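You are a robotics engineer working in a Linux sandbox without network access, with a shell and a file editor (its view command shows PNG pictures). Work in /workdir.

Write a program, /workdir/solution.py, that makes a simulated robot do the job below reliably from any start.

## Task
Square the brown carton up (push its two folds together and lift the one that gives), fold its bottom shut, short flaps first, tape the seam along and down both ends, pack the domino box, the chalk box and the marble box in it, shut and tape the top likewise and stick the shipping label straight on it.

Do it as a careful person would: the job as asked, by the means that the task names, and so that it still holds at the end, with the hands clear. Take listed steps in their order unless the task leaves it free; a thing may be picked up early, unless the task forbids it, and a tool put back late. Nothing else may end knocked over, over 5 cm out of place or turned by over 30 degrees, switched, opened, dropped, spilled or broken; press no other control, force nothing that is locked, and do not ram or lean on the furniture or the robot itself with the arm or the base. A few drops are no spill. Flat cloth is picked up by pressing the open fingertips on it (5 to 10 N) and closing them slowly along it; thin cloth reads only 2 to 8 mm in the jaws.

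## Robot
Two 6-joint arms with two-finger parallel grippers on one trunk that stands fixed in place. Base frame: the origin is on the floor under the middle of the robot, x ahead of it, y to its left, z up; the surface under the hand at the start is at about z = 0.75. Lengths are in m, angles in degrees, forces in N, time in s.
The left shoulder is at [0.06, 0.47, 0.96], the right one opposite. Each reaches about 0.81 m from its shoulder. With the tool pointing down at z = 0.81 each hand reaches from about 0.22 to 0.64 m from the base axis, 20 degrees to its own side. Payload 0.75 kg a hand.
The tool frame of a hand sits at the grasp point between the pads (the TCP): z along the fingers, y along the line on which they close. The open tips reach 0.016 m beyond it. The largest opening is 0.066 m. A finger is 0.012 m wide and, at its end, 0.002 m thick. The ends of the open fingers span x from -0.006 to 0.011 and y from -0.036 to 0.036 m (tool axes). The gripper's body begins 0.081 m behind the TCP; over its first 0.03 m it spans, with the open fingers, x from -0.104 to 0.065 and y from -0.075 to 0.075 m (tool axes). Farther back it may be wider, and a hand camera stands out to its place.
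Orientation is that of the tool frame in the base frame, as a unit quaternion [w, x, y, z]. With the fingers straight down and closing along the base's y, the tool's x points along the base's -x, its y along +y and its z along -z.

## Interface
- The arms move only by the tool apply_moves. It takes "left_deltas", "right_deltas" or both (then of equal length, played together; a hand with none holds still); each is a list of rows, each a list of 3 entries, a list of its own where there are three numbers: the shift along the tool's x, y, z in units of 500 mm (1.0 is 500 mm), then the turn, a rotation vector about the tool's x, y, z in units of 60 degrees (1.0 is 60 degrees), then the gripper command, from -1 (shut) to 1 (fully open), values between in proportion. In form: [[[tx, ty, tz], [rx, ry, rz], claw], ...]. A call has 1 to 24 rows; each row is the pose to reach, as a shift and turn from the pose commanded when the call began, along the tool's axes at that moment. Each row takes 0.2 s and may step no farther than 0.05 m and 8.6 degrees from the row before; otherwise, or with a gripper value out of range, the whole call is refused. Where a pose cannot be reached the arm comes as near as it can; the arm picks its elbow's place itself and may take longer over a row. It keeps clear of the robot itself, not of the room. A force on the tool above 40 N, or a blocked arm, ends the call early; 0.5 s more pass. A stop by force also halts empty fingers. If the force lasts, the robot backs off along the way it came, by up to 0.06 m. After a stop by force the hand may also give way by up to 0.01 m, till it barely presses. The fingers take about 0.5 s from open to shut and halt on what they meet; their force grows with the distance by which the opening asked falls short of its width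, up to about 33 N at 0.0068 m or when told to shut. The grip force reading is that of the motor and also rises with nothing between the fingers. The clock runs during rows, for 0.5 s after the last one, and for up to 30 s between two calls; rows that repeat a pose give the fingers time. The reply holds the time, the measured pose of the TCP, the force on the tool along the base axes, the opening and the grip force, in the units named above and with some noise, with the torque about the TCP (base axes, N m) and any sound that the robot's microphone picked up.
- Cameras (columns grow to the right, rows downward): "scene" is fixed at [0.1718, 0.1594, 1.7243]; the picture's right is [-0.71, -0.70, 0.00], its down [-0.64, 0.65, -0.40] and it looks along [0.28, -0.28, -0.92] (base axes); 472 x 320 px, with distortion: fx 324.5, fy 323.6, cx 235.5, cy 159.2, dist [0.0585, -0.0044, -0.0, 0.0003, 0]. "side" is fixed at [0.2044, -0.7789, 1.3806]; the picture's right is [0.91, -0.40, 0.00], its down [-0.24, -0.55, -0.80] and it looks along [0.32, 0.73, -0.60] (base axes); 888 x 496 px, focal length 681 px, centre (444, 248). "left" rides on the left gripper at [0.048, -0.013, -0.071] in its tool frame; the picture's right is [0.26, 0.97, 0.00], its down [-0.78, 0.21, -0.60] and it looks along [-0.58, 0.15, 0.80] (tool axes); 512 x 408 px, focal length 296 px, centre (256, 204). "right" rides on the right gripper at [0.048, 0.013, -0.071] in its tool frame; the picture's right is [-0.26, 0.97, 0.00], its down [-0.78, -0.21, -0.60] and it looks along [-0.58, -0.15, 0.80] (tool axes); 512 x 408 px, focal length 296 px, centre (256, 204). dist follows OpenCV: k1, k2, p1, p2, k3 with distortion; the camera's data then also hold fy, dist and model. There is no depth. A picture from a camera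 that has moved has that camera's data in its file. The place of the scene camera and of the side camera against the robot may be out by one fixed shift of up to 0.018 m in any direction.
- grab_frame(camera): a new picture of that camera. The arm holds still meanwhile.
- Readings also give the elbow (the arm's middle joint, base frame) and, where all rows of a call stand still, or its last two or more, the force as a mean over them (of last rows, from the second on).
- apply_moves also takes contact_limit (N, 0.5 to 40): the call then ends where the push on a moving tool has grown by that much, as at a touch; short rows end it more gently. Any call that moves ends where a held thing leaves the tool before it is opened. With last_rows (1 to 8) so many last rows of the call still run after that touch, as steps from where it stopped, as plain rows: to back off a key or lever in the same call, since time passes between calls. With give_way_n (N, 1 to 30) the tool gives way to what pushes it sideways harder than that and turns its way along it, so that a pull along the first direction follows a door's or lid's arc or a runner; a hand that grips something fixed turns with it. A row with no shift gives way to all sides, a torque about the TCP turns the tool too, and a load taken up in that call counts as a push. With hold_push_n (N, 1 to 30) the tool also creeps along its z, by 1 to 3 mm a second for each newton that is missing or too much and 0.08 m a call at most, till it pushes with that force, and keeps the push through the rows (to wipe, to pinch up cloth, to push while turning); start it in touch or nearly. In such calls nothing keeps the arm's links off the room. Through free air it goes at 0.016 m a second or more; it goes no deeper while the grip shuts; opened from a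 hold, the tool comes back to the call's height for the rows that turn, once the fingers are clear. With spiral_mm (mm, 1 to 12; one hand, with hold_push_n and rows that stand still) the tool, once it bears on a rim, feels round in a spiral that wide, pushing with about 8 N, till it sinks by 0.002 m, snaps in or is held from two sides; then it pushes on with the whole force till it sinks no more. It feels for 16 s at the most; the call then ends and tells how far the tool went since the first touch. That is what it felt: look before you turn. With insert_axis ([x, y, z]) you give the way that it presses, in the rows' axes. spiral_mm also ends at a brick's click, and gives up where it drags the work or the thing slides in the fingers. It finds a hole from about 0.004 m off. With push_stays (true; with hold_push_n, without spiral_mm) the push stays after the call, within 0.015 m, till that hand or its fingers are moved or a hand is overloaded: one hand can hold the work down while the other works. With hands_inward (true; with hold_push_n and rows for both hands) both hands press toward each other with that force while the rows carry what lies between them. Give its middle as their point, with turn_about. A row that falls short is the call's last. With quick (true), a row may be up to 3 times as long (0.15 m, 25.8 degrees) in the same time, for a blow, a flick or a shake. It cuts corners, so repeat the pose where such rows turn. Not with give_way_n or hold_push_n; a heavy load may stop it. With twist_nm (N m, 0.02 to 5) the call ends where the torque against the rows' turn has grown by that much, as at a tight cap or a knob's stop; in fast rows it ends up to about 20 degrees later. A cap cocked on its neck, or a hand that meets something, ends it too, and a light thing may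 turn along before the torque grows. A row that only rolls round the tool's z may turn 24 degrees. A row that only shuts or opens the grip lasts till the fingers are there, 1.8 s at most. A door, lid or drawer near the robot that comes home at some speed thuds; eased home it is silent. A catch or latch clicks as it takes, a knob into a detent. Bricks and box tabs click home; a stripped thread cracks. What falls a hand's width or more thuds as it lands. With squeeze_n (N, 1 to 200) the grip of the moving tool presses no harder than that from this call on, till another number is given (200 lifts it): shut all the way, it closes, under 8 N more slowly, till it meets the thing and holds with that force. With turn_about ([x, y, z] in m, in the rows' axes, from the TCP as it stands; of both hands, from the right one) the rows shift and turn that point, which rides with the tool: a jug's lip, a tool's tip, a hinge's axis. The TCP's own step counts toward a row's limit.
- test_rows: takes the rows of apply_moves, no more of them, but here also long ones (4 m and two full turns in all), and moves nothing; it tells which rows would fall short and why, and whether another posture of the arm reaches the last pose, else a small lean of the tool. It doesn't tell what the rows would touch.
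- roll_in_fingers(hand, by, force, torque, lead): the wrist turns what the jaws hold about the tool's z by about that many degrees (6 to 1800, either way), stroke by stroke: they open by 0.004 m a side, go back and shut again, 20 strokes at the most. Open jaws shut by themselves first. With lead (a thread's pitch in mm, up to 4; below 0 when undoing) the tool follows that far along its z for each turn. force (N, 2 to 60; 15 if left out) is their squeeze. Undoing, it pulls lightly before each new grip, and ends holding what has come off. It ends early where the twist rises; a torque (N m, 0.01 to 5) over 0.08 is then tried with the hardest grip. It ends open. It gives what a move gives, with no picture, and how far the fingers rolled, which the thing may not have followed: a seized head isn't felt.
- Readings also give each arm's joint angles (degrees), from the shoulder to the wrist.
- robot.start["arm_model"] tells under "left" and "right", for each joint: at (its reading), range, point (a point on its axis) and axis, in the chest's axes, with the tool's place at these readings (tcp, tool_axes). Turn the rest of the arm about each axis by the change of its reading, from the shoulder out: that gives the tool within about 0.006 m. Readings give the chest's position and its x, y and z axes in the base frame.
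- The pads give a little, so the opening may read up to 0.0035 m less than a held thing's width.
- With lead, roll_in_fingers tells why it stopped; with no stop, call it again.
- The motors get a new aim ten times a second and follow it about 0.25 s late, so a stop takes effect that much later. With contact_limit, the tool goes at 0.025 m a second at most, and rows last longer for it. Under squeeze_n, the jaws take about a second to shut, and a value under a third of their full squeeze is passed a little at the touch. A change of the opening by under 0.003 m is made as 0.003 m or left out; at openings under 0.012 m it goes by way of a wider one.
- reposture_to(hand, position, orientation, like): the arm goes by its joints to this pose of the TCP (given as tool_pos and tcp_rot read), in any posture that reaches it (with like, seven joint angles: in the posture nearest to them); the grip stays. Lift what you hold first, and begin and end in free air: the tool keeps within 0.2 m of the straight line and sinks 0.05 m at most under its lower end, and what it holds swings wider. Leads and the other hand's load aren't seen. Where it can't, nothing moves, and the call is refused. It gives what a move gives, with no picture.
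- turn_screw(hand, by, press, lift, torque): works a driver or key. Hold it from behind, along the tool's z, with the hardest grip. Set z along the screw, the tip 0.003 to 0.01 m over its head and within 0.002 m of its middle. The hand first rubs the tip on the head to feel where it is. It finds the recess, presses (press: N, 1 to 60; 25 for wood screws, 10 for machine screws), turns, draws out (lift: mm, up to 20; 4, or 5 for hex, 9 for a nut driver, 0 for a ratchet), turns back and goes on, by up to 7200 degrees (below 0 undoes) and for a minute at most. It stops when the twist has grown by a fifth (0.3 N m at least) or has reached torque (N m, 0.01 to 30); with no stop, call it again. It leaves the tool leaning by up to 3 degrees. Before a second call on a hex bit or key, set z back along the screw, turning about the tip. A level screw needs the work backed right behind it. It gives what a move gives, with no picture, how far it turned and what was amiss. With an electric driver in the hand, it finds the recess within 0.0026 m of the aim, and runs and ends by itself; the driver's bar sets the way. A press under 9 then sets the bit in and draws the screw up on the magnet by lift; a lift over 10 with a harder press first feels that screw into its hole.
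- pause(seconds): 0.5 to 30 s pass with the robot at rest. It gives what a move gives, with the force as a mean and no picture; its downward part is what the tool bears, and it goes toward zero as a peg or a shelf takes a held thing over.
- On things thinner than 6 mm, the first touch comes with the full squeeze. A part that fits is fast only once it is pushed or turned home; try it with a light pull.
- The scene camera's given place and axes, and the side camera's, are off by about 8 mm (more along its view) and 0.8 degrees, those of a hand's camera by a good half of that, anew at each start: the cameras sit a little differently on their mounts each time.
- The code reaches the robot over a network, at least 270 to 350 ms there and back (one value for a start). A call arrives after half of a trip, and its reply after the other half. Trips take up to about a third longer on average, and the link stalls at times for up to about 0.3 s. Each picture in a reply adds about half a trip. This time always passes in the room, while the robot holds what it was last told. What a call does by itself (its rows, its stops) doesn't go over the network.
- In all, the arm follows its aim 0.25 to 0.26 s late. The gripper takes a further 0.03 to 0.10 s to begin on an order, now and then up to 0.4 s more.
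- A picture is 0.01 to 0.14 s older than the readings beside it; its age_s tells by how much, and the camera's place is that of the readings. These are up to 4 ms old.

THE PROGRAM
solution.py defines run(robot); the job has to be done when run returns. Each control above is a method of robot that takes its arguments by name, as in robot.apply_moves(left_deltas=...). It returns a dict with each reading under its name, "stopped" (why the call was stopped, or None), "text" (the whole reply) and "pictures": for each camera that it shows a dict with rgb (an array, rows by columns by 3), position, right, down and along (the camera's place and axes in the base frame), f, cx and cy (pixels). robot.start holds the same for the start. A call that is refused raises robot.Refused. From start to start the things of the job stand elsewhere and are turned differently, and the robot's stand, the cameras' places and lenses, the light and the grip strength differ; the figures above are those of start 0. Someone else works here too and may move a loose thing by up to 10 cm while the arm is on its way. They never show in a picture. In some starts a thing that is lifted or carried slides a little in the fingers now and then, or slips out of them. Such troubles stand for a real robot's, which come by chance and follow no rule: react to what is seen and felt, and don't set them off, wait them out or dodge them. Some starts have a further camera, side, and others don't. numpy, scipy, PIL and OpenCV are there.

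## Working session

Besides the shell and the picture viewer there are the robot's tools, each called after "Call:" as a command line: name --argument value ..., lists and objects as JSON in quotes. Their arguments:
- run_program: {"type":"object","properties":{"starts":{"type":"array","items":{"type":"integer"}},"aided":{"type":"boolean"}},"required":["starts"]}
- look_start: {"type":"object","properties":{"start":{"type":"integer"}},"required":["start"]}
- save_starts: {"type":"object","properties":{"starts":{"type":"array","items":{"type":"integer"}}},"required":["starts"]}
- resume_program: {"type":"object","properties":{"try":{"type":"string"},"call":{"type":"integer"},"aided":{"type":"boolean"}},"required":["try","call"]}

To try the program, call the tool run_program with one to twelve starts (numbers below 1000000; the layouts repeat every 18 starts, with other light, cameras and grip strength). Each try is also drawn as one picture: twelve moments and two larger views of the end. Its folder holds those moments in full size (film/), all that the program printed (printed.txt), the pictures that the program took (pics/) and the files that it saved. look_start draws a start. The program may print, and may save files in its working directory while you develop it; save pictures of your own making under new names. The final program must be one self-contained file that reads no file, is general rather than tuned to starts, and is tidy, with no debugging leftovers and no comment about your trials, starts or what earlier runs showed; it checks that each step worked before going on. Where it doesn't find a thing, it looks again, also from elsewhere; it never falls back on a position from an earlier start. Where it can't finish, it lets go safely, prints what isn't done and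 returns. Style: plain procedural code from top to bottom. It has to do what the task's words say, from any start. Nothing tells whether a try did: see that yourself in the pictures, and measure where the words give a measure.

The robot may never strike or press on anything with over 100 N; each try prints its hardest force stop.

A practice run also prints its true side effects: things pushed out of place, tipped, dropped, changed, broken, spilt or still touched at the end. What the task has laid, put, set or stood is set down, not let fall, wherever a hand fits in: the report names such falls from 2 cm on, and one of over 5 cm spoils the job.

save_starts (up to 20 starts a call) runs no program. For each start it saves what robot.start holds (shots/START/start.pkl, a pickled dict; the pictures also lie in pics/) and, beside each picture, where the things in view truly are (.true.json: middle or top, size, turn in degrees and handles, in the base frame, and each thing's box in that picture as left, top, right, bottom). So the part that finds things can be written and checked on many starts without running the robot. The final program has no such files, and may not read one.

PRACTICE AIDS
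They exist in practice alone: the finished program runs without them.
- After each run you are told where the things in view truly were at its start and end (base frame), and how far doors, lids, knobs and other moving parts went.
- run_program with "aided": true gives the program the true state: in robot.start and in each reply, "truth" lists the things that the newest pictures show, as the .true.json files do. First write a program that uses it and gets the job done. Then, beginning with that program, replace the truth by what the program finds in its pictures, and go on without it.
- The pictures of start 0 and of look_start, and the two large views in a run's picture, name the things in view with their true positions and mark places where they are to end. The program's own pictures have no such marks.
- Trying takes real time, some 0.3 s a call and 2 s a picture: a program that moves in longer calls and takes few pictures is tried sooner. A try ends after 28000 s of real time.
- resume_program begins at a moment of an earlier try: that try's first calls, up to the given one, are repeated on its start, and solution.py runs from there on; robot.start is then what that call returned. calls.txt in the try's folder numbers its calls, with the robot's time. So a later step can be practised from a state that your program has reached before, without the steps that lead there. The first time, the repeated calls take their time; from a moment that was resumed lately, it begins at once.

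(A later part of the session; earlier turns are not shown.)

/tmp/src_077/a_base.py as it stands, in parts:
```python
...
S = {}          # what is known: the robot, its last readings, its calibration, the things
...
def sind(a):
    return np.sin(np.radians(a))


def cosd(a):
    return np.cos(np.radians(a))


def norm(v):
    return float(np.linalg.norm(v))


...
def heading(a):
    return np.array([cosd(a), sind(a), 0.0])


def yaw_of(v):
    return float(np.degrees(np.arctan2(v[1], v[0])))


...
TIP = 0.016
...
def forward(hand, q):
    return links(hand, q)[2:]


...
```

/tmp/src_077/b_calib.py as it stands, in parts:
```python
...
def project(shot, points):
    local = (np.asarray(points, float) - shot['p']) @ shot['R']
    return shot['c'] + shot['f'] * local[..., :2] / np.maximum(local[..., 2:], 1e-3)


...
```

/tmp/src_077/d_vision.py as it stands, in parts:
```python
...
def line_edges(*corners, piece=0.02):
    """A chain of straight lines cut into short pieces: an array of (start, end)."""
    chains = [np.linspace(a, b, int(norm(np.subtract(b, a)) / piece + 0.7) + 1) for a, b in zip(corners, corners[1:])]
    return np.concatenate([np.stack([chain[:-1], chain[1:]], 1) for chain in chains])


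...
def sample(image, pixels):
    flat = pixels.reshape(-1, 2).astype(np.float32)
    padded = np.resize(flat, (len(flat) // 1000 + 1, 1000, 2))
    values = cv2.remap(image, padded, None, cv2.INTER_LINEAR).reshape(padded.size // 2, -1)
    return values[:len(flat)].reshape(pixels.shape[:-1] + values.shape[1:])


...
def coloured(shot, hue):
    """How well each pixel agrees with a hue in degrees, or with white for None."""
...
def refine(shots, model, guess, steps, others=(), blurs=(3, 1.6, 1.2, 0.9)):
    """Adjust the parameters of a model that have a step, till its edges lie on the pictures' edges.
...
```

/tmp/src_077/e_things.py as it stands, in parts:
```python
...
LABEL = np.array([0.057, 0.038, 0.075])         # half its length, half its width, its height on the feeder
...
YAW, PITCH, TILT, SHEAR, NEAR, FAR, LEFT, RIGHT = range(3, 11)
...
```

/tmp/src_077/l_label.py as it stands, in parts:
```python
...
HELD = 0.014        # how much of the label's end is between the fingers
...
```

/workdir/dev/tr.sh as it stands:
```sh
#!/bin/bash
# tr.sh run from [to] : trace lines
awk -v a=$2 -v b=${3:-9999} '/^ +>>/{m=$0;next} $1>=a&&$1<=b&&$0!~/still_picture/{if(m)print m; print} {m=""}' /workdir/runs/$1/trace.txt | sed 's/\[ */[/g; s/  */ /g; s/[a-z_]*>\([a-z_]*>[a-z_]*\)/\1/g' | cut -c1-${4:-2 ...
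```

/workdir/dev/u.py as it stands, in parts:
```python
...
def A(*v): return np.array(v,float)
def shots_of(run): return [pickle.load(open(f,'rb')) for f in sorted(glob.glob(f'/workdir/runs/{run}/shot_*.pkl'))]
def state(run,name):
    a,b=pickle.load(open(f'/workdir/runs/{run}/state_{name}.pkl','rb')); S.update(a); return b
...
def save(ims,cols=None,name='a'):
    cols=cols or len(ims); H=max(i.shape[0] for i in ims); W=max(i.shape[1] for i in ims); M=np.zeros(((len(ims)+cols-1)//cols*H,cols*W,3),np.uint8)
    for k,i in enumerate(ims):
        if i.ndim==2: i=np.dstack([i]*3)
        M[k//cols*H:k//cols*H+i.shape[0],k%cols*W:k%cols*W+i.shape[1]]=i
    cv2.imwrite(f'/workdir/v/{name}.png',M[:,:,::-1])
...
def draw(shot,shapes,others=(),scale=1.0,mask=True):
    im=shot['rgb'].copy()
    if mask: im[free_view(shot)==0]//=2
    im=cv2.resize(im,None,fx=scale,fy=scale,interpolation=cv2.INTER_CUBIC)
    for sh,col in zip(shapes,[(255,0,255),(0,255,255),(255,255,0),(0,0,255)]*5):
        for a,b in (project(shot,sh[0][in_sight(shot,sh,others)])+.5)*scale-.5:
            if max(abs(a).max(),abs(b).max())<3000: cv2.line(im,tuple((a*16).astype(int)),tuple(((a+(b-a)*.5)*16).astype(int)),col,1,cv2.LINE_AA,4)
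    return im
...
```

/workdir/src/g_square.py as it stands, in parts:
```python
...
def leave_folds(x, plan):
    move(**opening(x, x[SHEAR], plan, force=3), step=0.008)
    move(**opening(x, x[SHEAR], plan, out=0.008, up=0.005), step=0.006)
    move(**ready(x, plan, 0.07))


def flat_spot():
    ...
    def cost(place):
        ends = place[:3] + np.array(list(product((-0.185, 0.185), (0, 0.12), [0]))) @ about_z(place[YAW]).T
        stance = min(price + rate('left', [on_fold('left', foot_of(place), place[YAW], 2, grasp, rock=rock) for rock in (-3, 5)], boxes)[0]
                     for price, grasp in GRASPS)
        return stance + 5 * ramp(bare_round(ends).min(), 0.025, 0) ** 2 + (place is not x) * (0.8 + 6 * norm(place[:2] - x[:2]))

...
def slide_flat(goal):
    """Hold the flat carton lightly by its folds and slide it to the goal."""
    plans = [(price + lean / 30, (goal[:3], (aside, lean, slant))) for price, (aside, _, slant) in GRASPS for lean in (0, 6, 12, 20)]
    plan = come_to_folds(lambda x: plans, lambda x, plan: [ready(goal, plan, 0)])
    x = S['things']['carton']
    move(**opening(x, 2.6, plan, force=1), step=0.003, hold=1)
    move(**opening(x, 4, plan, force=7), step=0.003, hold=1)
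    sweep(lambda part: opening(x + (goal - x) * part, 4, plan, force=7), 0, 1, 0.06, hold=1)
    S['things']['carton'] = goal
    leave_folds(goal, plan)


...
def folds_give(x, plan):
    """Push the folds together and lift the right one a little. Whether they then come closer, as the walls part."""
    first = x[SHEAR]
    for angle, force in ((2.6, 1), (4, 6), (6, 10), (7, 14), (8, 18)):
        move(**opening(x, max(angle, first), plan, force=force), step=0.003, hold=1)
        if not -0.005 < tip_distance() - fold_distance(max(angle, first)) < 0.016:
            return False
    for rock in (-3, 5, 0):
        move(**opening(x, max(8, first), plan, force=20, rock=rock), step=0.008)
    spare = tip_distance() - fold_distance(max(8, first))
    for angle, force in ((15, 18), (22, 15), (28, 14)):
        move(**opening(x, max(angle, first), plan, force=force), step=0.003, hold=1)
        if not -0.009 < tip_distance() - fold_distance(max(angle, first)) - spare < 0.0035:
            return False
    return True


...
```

```bash
cd /workdir
python - <<'E'
s=open('src/g_square.py').read()
s=s.replace("for rock in (-3, 5, 0):","for rock in (-3, 7, 0):").replace("rock=5)","rock=6)").replace("for rock in (-3, 5)]","for rock in (-3, 6)]")
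s=s.replace("""    S['things']['carton'] = goal
    leave_folds(goal, plan)""","""    S['things']['carton'] = np.r_[goal[:3] + Y * 0.006, goal[YAW:]]
    leave_folds(goal, plan)""")
open('src/g_square.py','w').write(s)
E
cat runs/076_start2/marks.txt; bash dev/tr.sh 076_start2 483 530 170 | cut -c1-170; cat > /tmp/q.py <<'E'
exec(open('/workdir/dev/u.py').read())
sh=shots_of('076_start2'); sh=[s for s in sh if s['n']>483]; print([(s['n'],s['hand']) for s in sh])
save([s['rgb'] for s in sh],3)
E
python /tmp/q.py
```

```text
taped2 468 t 1033 cpu 1
back2 483 t 1074 cpu 2
ends 489 t 1085 cpu 3
hover 504 t 1111 cpu 3
laid 514 t 1124 cpu 3
484 t=1079 look>travel R [554 -312 907] e[2 -1 0] F[-9 -1 1] g65.7 | C[389 -160 802] y-22.4 up[0 90 0] th87 bat=90 ft=90 lt=90 rt=90
487 t=1084 look>travel L [194 -61 927] e[0 -1 1] F[0 1 2] g66.1 | C[389 -160 802] y-22.4 up[0 90 0] th87 bat=90 ft=90 lt=90 rt=90
490 t=1089 label>reach_for>travel L [445 123 885] e[-1 -1 1] F[3 -6 -4] g34.9 | C[389 -160 802] y-22.4 up[0 90 0] th87 bat=90 ft=90 lt=90 rbo=90 rt=90
493 t=1093 guarded>label L [457 122 848] e[-1 -1 1] F[-3 4 4] g34.9 | C[389 -160 802] y-22.4 up[0 90 0] th87 bat=90 ft=90 lt=90 rt=90
494 t=1094 guarded>label L [484 123 842] e[0 0 1] F[-4 5 3] g34.9 | C[389 -160 802] y-22.4 up[0 90 0] th87 bat=90 ft=90 lt=90 rt=90
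496 t=1097 label>set_grip L [487 121 850] e[2 -1 9] F[-8 8 12] g0.2 | C[389 -160 802] y-22.4 up[0 90 0] th87 bat=90 ft=90 lt=90 rt=90
497 t=1100 guarded>label L [464 122 879] e[0 -1 0] F[3 -6 -4] g0.0 | C[389 -160 802] y-22.4 up[0 90 0] th87 bat=90 ft=90 lt=90 rt=90
498 t=1102 guarded>label L [454 124 923] e[-1 1 -1] F[2 -3 -4] g0.0 | C[389 -160 802] y-22.4 up[0 90 0] th87 bat=90 ft=90 lt=90 rt=90
499 t=1103 guarded>label L [465 123 963] e[0 1 -2] F[0 0 -4] g0.0 | C[389 -160 802] y-22.4 up[0 90 0] th87 bat=90 ft=90 lt=90 rt=90
501 t=1106 label>approach>travel L [365 -112 959] e[0 1 -1] F[-3 8 2] g0.0 | C[389 -160 802] y-22.4 up[0 90 0] th87 bat=90 ft=90 lt=90 rt=90
502 t=1110 label>look>travel R [419 -289 1059] e[2 0 0] F[8 0 -1] g65.7 | C[389 -160 802] y-22.4 up[0 90 0] th87 bat=90 ft=90 lt=90 rt=90
505 t=1115 guarded>label L [365 -113 918] e[0 1 -2] F[0 3 2] g0.0 | C[389 -160 802] y-22.4 up[0 90 0] th87 bat=90 ft=90 lt=90 rt=90
507 t=1117 guarded>label L [364 -113 910] e[-1 0 -1] F[0 1 1] g0.0 | C[389 -160 802] y-22.4 up[0 90 0] th87 bat=90 ft=90 lt=90 rt=90
509 t=1119 guarded>label L [362 -112 898] e[-1 1 -3] F[0 2 2] g0.0 | C[389 -160 802] y-22.4 up[0 90 0] th87 bat=90 ft=90 lt=90 rt=90
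511 t=1121 guarded>label L [358 -111 893] e[-1 0 1] F[-1 1 -4] g0.0 | C[389 -160 802] y-22.4 up[0 90 0] th87 bat=90 ft=90 lt=90 rt=90
513 t=1124 guarded>label L [358 -110 882] e[0 0 -1] F[-1 1 -3] g0.0 | C[389 -160 802] y-22.4 up[0 90 0] th87 bat=90 ft=90 lt=90 rt=90
515 t=1127 label>pressapproach>travel R [457 -148 915] e[0 0 -1] F[-8 -6 -1] g49.7 | C[389 -160 802] y-22.4 up[0 90 0] th87 bat=90 ft=90 lt=90 rt=90
516 t=1128 label>press>set_on R [457 -149 879] e[0 0 0] F[2 1 3] g49.7 | C[389 -160 802] y-22.4 up[0 90 0] th87 bat=90 ft=90 lt=90 rt=90
517 t=1130 label>press>set_on R [457 -148 875] e[0 0 4] F[0 -2 9] g49.9 | C[389 -160 802] y-22.4 up[0 90 0] th87 bat=90 ft=90 lt=90 rt=90
518 t=1131 label>press>set_on R [457 -148 875] e[0 0 4] F[4 2 21] g49.9 | C[389 -160 802] y-22.4 up[0 90 0] th87 bat=90 ft=90 lt=90 rt=90
520 t=1133 guarded>label L [360 -110 887] e[3 0 4] F[0 3 1] g14.0 | C[389 -160 802] y-22.4 up[0 90 0] th87 bat=90 ft=90 lt=90 rt=90
522 t=1136 guarded>label L [330 -100 883] e[0 -1 2] F[2 -9 -4] g14.0 | C[389 -160 802] y-22.4 up[0 90 0] th87 bat=90 ft=90 lt=90 rt=90
524 t=1138 guarded>label L [309 -91 920] e[0 0 0] F[2 -9 -4] g14.0 | C[389 -160 802] y-22.4 up[0 90 0] th87 bat=90 ft=90 lt=90 rt=90
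525 t=1143 label>park>travel L [279 368 1006] e[1 -1 0] F[4 -4 2] g14.0 | C[389 -160 802] y-22.4 up[0 90 0] th87 bat=90 ft=90 lt=90 rt=90
526 t=1145 guarded>label R [457 -149 899] e[0 -1 3] F[0 0 -4] g49.7 | C[389 -160 802] y-22.4 up[0 90 0] th87 bat=90 ft=90 lt=90 rt=90
527 t=1146 guarded>label R [436 -138 899] e[2 1 3] F[8 7 -1] g49.7 | C[389 -160 802] y-22.4 up[0 90 0] th87 bat=90 ft=90 lt=90 rt=90
528 t=1147 label>set_on R [434 -138 879] e[0 1 0] F[2 2 2] g49.7 | C[389 -160 802] y-22.4 up[0 90 0] th87 bat=90 ft=90 lt=90 rt=90
529 t=1148 label>set_on R [434 -138 874] e[0 1 3] F[5 2 15] g49.3 | C[389 -160 802] y-22.4 up[0 90 0] th87 bat=90 ft=90 lt=90 rt=90
530 t=1150 label>set_on R [434 -138 874] e[0 1 3] F[1 0 21] g49.3 | C[389 -160 802] y-22.4 up[0 90 0] th87 bat=90 ft=90 lt=90 rt=90
[(486, 'right'), (489, 'left'), (492, 'left'), (495, 'left'), (500, 'left'), (504, 'right'), (506, 'right'), (508, 'right'), (510, 'right'), (512, 'right'), (514, 'right'), (519, 'left'), (521, 'left'), (523, 'left'), (544, 'left')]
```

View /workdir/v/a.png

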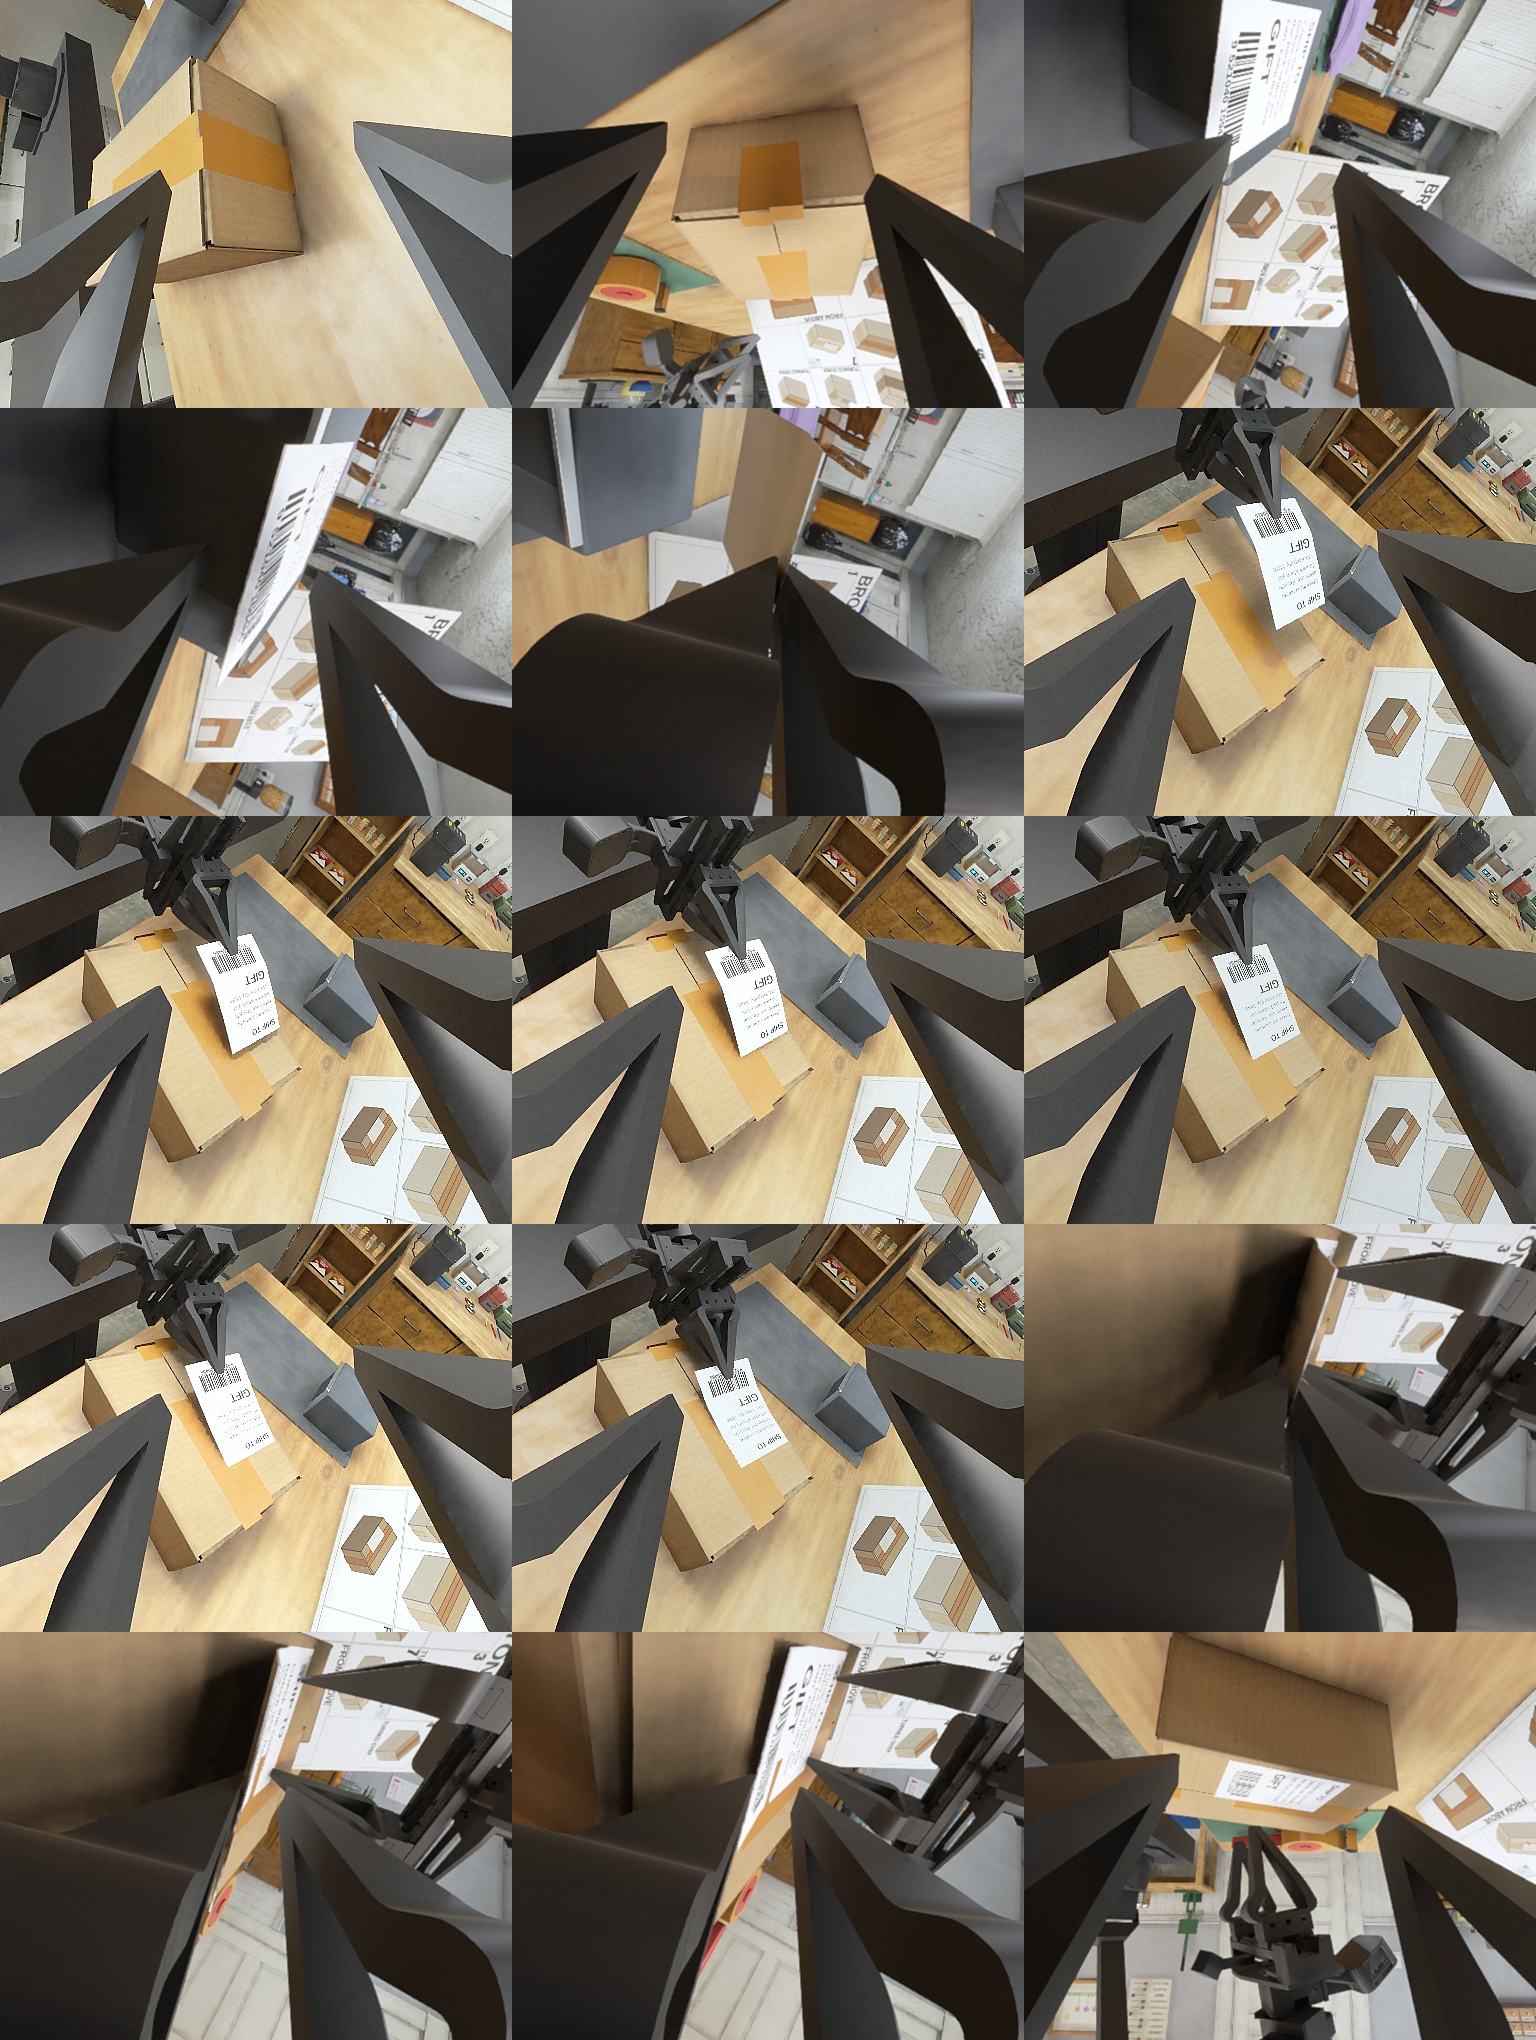

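```bash
cd /workdir && cat src/b_calib.py | sed -n 1,166p; grep -n "'load'\]" src/*.py
```

```text
# ---------------------------------------------------------------- cameras and their calibration

SURVEY = {
    'left': [[67, 0, 110, -21, 75, 52], [67, -5, 112, -21, 53, 111], [38, 30, 58, 7, 93, 89],
             [0, 19, 117, 78, 80, 24], [33, 6, 128, 97, 45, 23], [-9, 8, 131, 79, 69, -12],
             [38, 29, 65, 18, 89, -50], [18, 15, 82, 14, 88, -94], [72, 0, 109, -34, 90, -26]],
    'right': [[39, 21, 68, 5, 102, 79], [56, 8, 102, -24, 70, 96], [53, -16, 121, 26, 43, 61],
              [72, 6, 117, -42, 93, 9], [71, 8, 119, -56, 70, -5], [24, 19, 83, 14, 80, -82],
              [37, 34, 45, 3, 115, -58], [-2, 26, 107, 72, 85, -4], [-19, -6, 133, 56, 65, 3]]}


def begin(robot):
    S.update(robot=robot, read=robot.start, table=0.75, things={}, heard='')
    for hand in HANDS:
        p, R = read_pose(hand)
        shot = robot.start['pictures'][hand]
        Rc = Rotation.from_matrix(np.column_stack([shot['right'], shot['down'], shot['along']])).as_matrix()
        S[hand] = dict(offset=np.zeros(6), friction=np.ones(6), grip=1.0,
                       mount=(R.T @ (shot['position'] - p), R.T @ Rc))
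    for hand in HANDS:
        empty(hand)
        sync(hand)


def camera_pose(hand, q, mount):
    p, R = forward(hand, q)
    return p + R @ mount[0], R @ mount[1]


def picture(hand):
    """A picture from a hand, with its camera's calibrated place."""
    shot = call('grab_frame', camera=hand)['pictures'][hand]
    return situated(dict(rgb=np.asarray(shot['rgb'], np.uint8), f=shot['f'], c=np.array([shot['cx'], shot['cy']]) - 0.5,
                         hand=hand, q=read_joints(hand), other=read_joints(OTHER[hand]), gap=gap(hand)))


def situated(shot):
    """Add to a picture where its camera was and which parts of the robot stand in its view."""
    hand, other = shot['hand'], OTHER[shot['hand']]
    q = shot['q'] + S[hand]['offset']
    shot['p'], shot['R'] = camera_pose(hand, q, S[hand]['mount'])
    shot['tool'] = p, R = forward(hand, q)
    finger = np.vstack([FINGER, FINGER_ROOT]) + [0, shot['gap'] / 2, 0]
    elbow, wrist, p2, R2 = links(other, shot['other'] + S[other]['offset'])
    ball = 0.05 * np.vstack([np.eye(3), -np.eye(3)])
    points = p2 + gripper_points(0.05) @ R2.T
    shot['masks'] = [p + finger @ R.T, p + finger * [1, -1, 1] @ R.T, points[:2 * len(FINGER)], points[2 * len(FINGER):],
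                     np.vstack([wrist + ball, elbow + ball])]
    shot['masks'] += [at + S[h]['load'] @ axes.T for h, at, axes in ((hand, p, R), (other, p2, R2)) if S[h]['load'] is not None]
    return shot


def project(shot, points):
    local = (np.asarray(points, float) - shot['p']) @ shot['R']
    return shot['c'] + shot['f'] * local[..., :2] / np.maximum(local[..., 2:], 1e-3)


def rays(shot, pixels):
    flat = (np.asarray(pixels, float) - shot['c']) / shot['f']
    return np.concatenate([flat, np.ones(flat.shape[:-1] + (1,))], -1) @ shot['R'].T


def on_level(shot, pixels, z):
    d = rays(shot, pixels)
    return shot['p'] + d * ((z - shot['p'][2]) / np.minimum(d[..., 2], -1e-3))[..., None]


def feature_tracks(shots):
    """Spots of texture seen in three or more pictures: picture index, spot index, pixel, first guess of the spots."""
    sift = cv2.SIFT_create(2500, contrastThreshold=0.01)
    found = []
    for shot in shots:
        keys, words = sift.detectAndCompute(cv2.cvtColor(shot['rgb'], cv2.COLOR_RGB2GRAY), None)
        pixels = np.array([key.pt for key in keys]) - 0.25
        spots = on_level(shot, pixels, 0.76)
        keep = (spots[:, 0] > 0.15) & (spots[:, 0] < 1.0) & (np.abs(spots[:, 1]) < 0.7)
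        found.append((pixels[keep], words[keep], spots[keep]))
    group = {}
    for i, (pa, wa, sa) in enumerate(found):
        for j, (pb, wb, sb) in enumerate(found[:i]):
            pairs = np.array([(m[0].queryIdx, m[0].trainIdx) for m in cv2.BFMatcher().knnMatch(wa, wb, k=2)
                              if len(m) == 2 and m[0].distance < 0.78 * m[1].distance], int).reshape(-1, 2)
            a, b = pairs.T
            pairs = pairs[(np.linalg.norm(sa[a] - sb[b], axis=1) < 0.13) & (np.linalg.norm(pa[a] - pb[b], axis=1) > 4)]
            if len(pairs) < 12:
                continue
            _, good = cv2.findEssentialMat((pa[pairs[:, 0]] - shots[i]['c']) / shots[i]['f'],
                                           (pb[pairs[:, 1]] - shots[j]['c']) / shots[j]['f'],
                                           np.eye(3), cv2.RANSAC, 0.999, 1 / shots[i]['f'])
            if good is not None and (good > 0).sum() >= 12:
                for a, b in pairs[good.ravel() > 0]:
                    joined = group.get((i, a), {(i, a)}) | group.get((j, b), {(j, b)})
                    group.update({member: joined for member in joined})
    tracks = sorted({tuple(sorted(t)) for t in group.values() if len(t) >= 3 and len({i for i, _ in t}) == len(t)})
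    if len(tracks) < 60:
        raise Failed('too little texture on the table to calibrate the arms')
    return (np.array([i for t in tracks for i, _ in t]), np.array([n for n, t in enumerate(tracks) for _ in t]),
            np.array([found[i][0][k] for t in tracks for i, k in t]),
            np.array([np.median([found[i][2][k] for i, k in t], axis=0) for t in tracks]))


def corrected(hand, x):
    """Joint offsets and camera mount of one hand out of the vector of both hands' corrections."""
    x = x[:12] if hand == 'left' else x[12:]
    return x[:6], (S[hand]['mount'][0] + x[6:9] / 1000, S[hand]['mount'][1] @ turn(x[9:]))


def adjust(shots, tracks):
    """Bundle adjustment of the joint offsets, the camera mounts and the spots."""
    view, spot, pixels, first = tracks
    spread = np.array([2, 1, 1, 4, 2, 4, 5, 5, 5, 0.5, 0.5, 0.5] * 2)
    centre, focal = np.array([s['c'] for s in shots])[view], np.array([s['f'] for s in shots])[view, None]

    def misses(x, spots):
        fixes = {hand: corrected(hand, x) for hand in HANDS}
        places = [camera_pose(s['hand'], s['q'] + fixes[s['hand']][0], fixes[s['hand']][1]) for s in shots]
        local = np.einsum('nij,ni->nj', np.array([R for _, R in places])[view],
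                          spots[spot] - np.array([p for p, _ in places])[view])
        return centre + focal * local[:, :2] / local[:, 2:] - pixels

    x, spots = np.zeros(24), first.copy()
    for k in range(24):
        r = misses(x, spots)
        weight = 2 / np.sqrt(1 + (r ** 2).sum(1) / max(0.7, 30 * 0.75 ** k) ** 2)[:, None, None]
        Jx = np.stack([(misses(x + d, spots) - r) / 1e-4 for d in np.eye(24) * 1e-4], -1) * weight
        Js = np.stack([(misses(x, spots + d) - r) / 1e-6 for d in np.eye(3) * 1e-6], -1) * weight
        hold = 1 / (0.03 if k < 6 else 0.2) ** 2
        D, B, g = np.tile(np.eye(3) * hold, (len(spots), 1, 1)), np.zeros((len(spots), 3, 24)), (spots - first) * hold
        np.add.at(D, spot, np.einsum('nki,nkj->nij', Js, Js))
        np.add.at(B, spot, np.einsum('nki,nkj->nij', Js, Jx))
        np.add.at(g, spot, np.einsum('nki,nk->ni', Js, r * weight[..., 0]))
        D = np.linalg.inv(D)
        A = np.einsum('nki,nkj->ij', Jx, Jx) + np.diag(spread ** -2) - np.einsum('nki,nkj->ij', B, D @ B)
        step = -np.linalg.solve(A, np.einsum('nki,nk->i', Jx, r * weight[..., 0]) + x / spread ** 2
                                - np.einsum('nki,nk->i', D @ B, g))
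        x = x + step
        spots = spots - np.einsum('nij,nj->ni', D, g + B @ step)
    if np.median(np.linalg.norm(misses(x, spots), axis=1)) > 1.2:
        raise Failed('the pictures do not agree, so the arms are not calibrated')
    return x


def calibrate():
    """Look at the table from many sides and work out the true joint angles and camera places."""
    shots, lags = [], {hand: [] for hand in HANDS}
    for k in range(len(SURVEY['left'])):
        play({hand: joint_track(hand, [np.array(SURVEY[hand][k], float)], 1.0, 0.04) for hand in HANDS})
        call('pause', seconds=0.5)
        for hand in HANDS:
            arm = S[hand]
            lags[hand].append((trailing(hand, arm['aim'], arm['way']) - trailing(hand, arm['aim'], 0 * arm['way']),
                               arm['aim'] - joints(hand)))
            shots.append(picture(hand))
    x = adjust(shots, feature_tracks(shots))
    for hand in HANDS:
        arm = S[hand]
        given, short = np.moveaxis(np.array(lags[hand]), 1, 0)
        arm['friction'] = 1 + (given * short).sum(0) / ((given ** 2).sum(0) + 0.4)
        arm['offset'], arm['mount'] = corrected(hand, x)
        arm['aim'] = arm['aim'] + arm['offset']
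    for shot in shots[-2:]:
        free = free_view(dict(situated(shot), masks=shot['masks'][:2]))
        S[shot['hand']]['view'] = dict(f=shot['f'], c=shot['c'], free=free)
    return [situated(shot) for shot in shots]
src/b_calib.py:51:    shot['masks'] += [at + S[h]['load'] @ axes.T for h, at, axes in ((hand, p, R), (other, p2, R2)) if S[h]['load'] is not None]
src/c_room.py:37:    points = p + (points if S[hand]['load'] is None else np.vstack([points, S[hand]['load']])) @ R.T
src/c_room.py:162:        if way is None and not S[other]['push'].any() and S[other]['load'] is None:
src/l_label.py:50:    S['left']['load'] = outline([-0.038, -0.04, 0], [0.038, 0.04, 0.115])
src/l_label.py:52:    S['left']['load'] = None
```

```bash
cd /workdir && cat > /tmp/q.py <<'E'
exec(open('/workdir/dev/u.py').read())
state('076_start2','hover')
def label_edges(tip, yaw, x):
    """The label that hangs from a tip toward a heading, after sliding along and across, and swinging, by x[:3]. It droops by x[3:]."""
    way, side = heading(yaw + x[2]), heading(yaw + x[2] + 90)
    slopes = x[3] + x[4] * np.linspace(0, 1, 8)
    spine = np.cumsum([0 * Z] + [(way * cosd(a) - Z * sind(a)) * LABEL[0] / 4 for a in slopes], 0)
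    spine = tip + (x[0] - HELD) * spine[1] / norm(spine[1]) + x[1] * side + spine
    return line_edges(*(spine + side * LABEL[1]), *(spine - side * LABEL[1])[::-1], spine[0] + side * LABEL[1]), []
ims=[]
for s in [s for s in shots_of('076_start2') if s['n'] in(504,506,508,512)]:
    p,R=forward('left',s['other']+S['left']['offset']); tip=p+R@A(.002,0,TIP); yaw=yaw_of(R[:,2]); s=dict(s,masks=s['masks'][:2]); s.pop('free',None)
    m=lambda x:label_edges(tip,yaw,x)
    t0=time.time() if 'time' in globals() else 0
    fits=[refine([s],m,g,(.001,.001,.7,1,2),blurs=(4,2.5,1.6,1)) for g in product((0,),(0,-.008,.008),(0,-12,12),(12,25),(15,))]
    f=max(fits,key=lambda f:f[2]); print(s['n'],f,[round(f[1],1) for f in fits]); ims.append(draw(s,[m(f[0])],scale=1.5))
    l=s['truth'].get('shipping label'); print(l and (l['yaw'],l['centre']),yaw,S['things']['carton'][YAW])
    sp=m(f[0])[0].mean(1); c=sp.mean(0); print(sample(coloured(s,None),project(s,c+(sp-c)*.8)).mean())
save(ims,2)
E
python /tmp/q.py
```

```text
504 (array([-0.0014, -0.004 ,  0.7904, 13.4294, 22.7348]), 2.7813813894567674, 66.75315334696242) [2.7, 2.8, 2.8, 2.8, 2.7, 2.8, 2.8, 2.8, 2.7, 2.8, 2.7, 2.8, 2.8, 2.8, 2.8, 2.8, 2.8, 2.8]
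(-111.0, [0.405, -0.13, 0.932]) -21.791121042961112 -21.96672219623325
0.9336273
506 (array([-0.0019, -0.0041,  0.9087, 13.2455, 24.0788]), 2.7906876281241764, 66.97650307498023) [2.8, 2.8, 2.8, 2.8, 2.8, 2.8, 2.8, 2.8, 2.8, 2.8, 2.8, 2.8, 2.8, 2.8, 2.8, 2.8, 2.8, 2.8]
(-111.0, [0.404, -0.129, 0.889]) -21.505956904877962 -21.96672219623325
0.9408204
508 (array([-0.0016, -0.0038,  1.1046, 14.8192, 21.2815]), 2.787018278859298, 66.88843869262315) [2.8, 2.8, 2.8, 2.8, 2.8, 2.8, 2.8, 2.8, 2.8, 2.8, 2.8, 2.8, 2.8, 2.8, 2.8, 2.8, 2.8, 2.8]
(-111.0, [0.404, -0.129, 0.881]) -21.716000053641928 -21.96672219623325
0.88328403
512 (array([-0.0017, -0.0038,  1.2022, 18.6104, -3.7483]), 2.724491199904, 65.387788797696) [2.7, 2.7, 2.7, 2.7, 2.7, 2.7, 2.7, 2.7, 2.7, 2.7, 2.7, 2.7, 2.7, 2.7, 2.7, 2.7, 2.7, 2.7]
(-111.0, [0.401, -0.129, 0.872]) -22.037801055973986 -21.96672219623325
0.8843263
```

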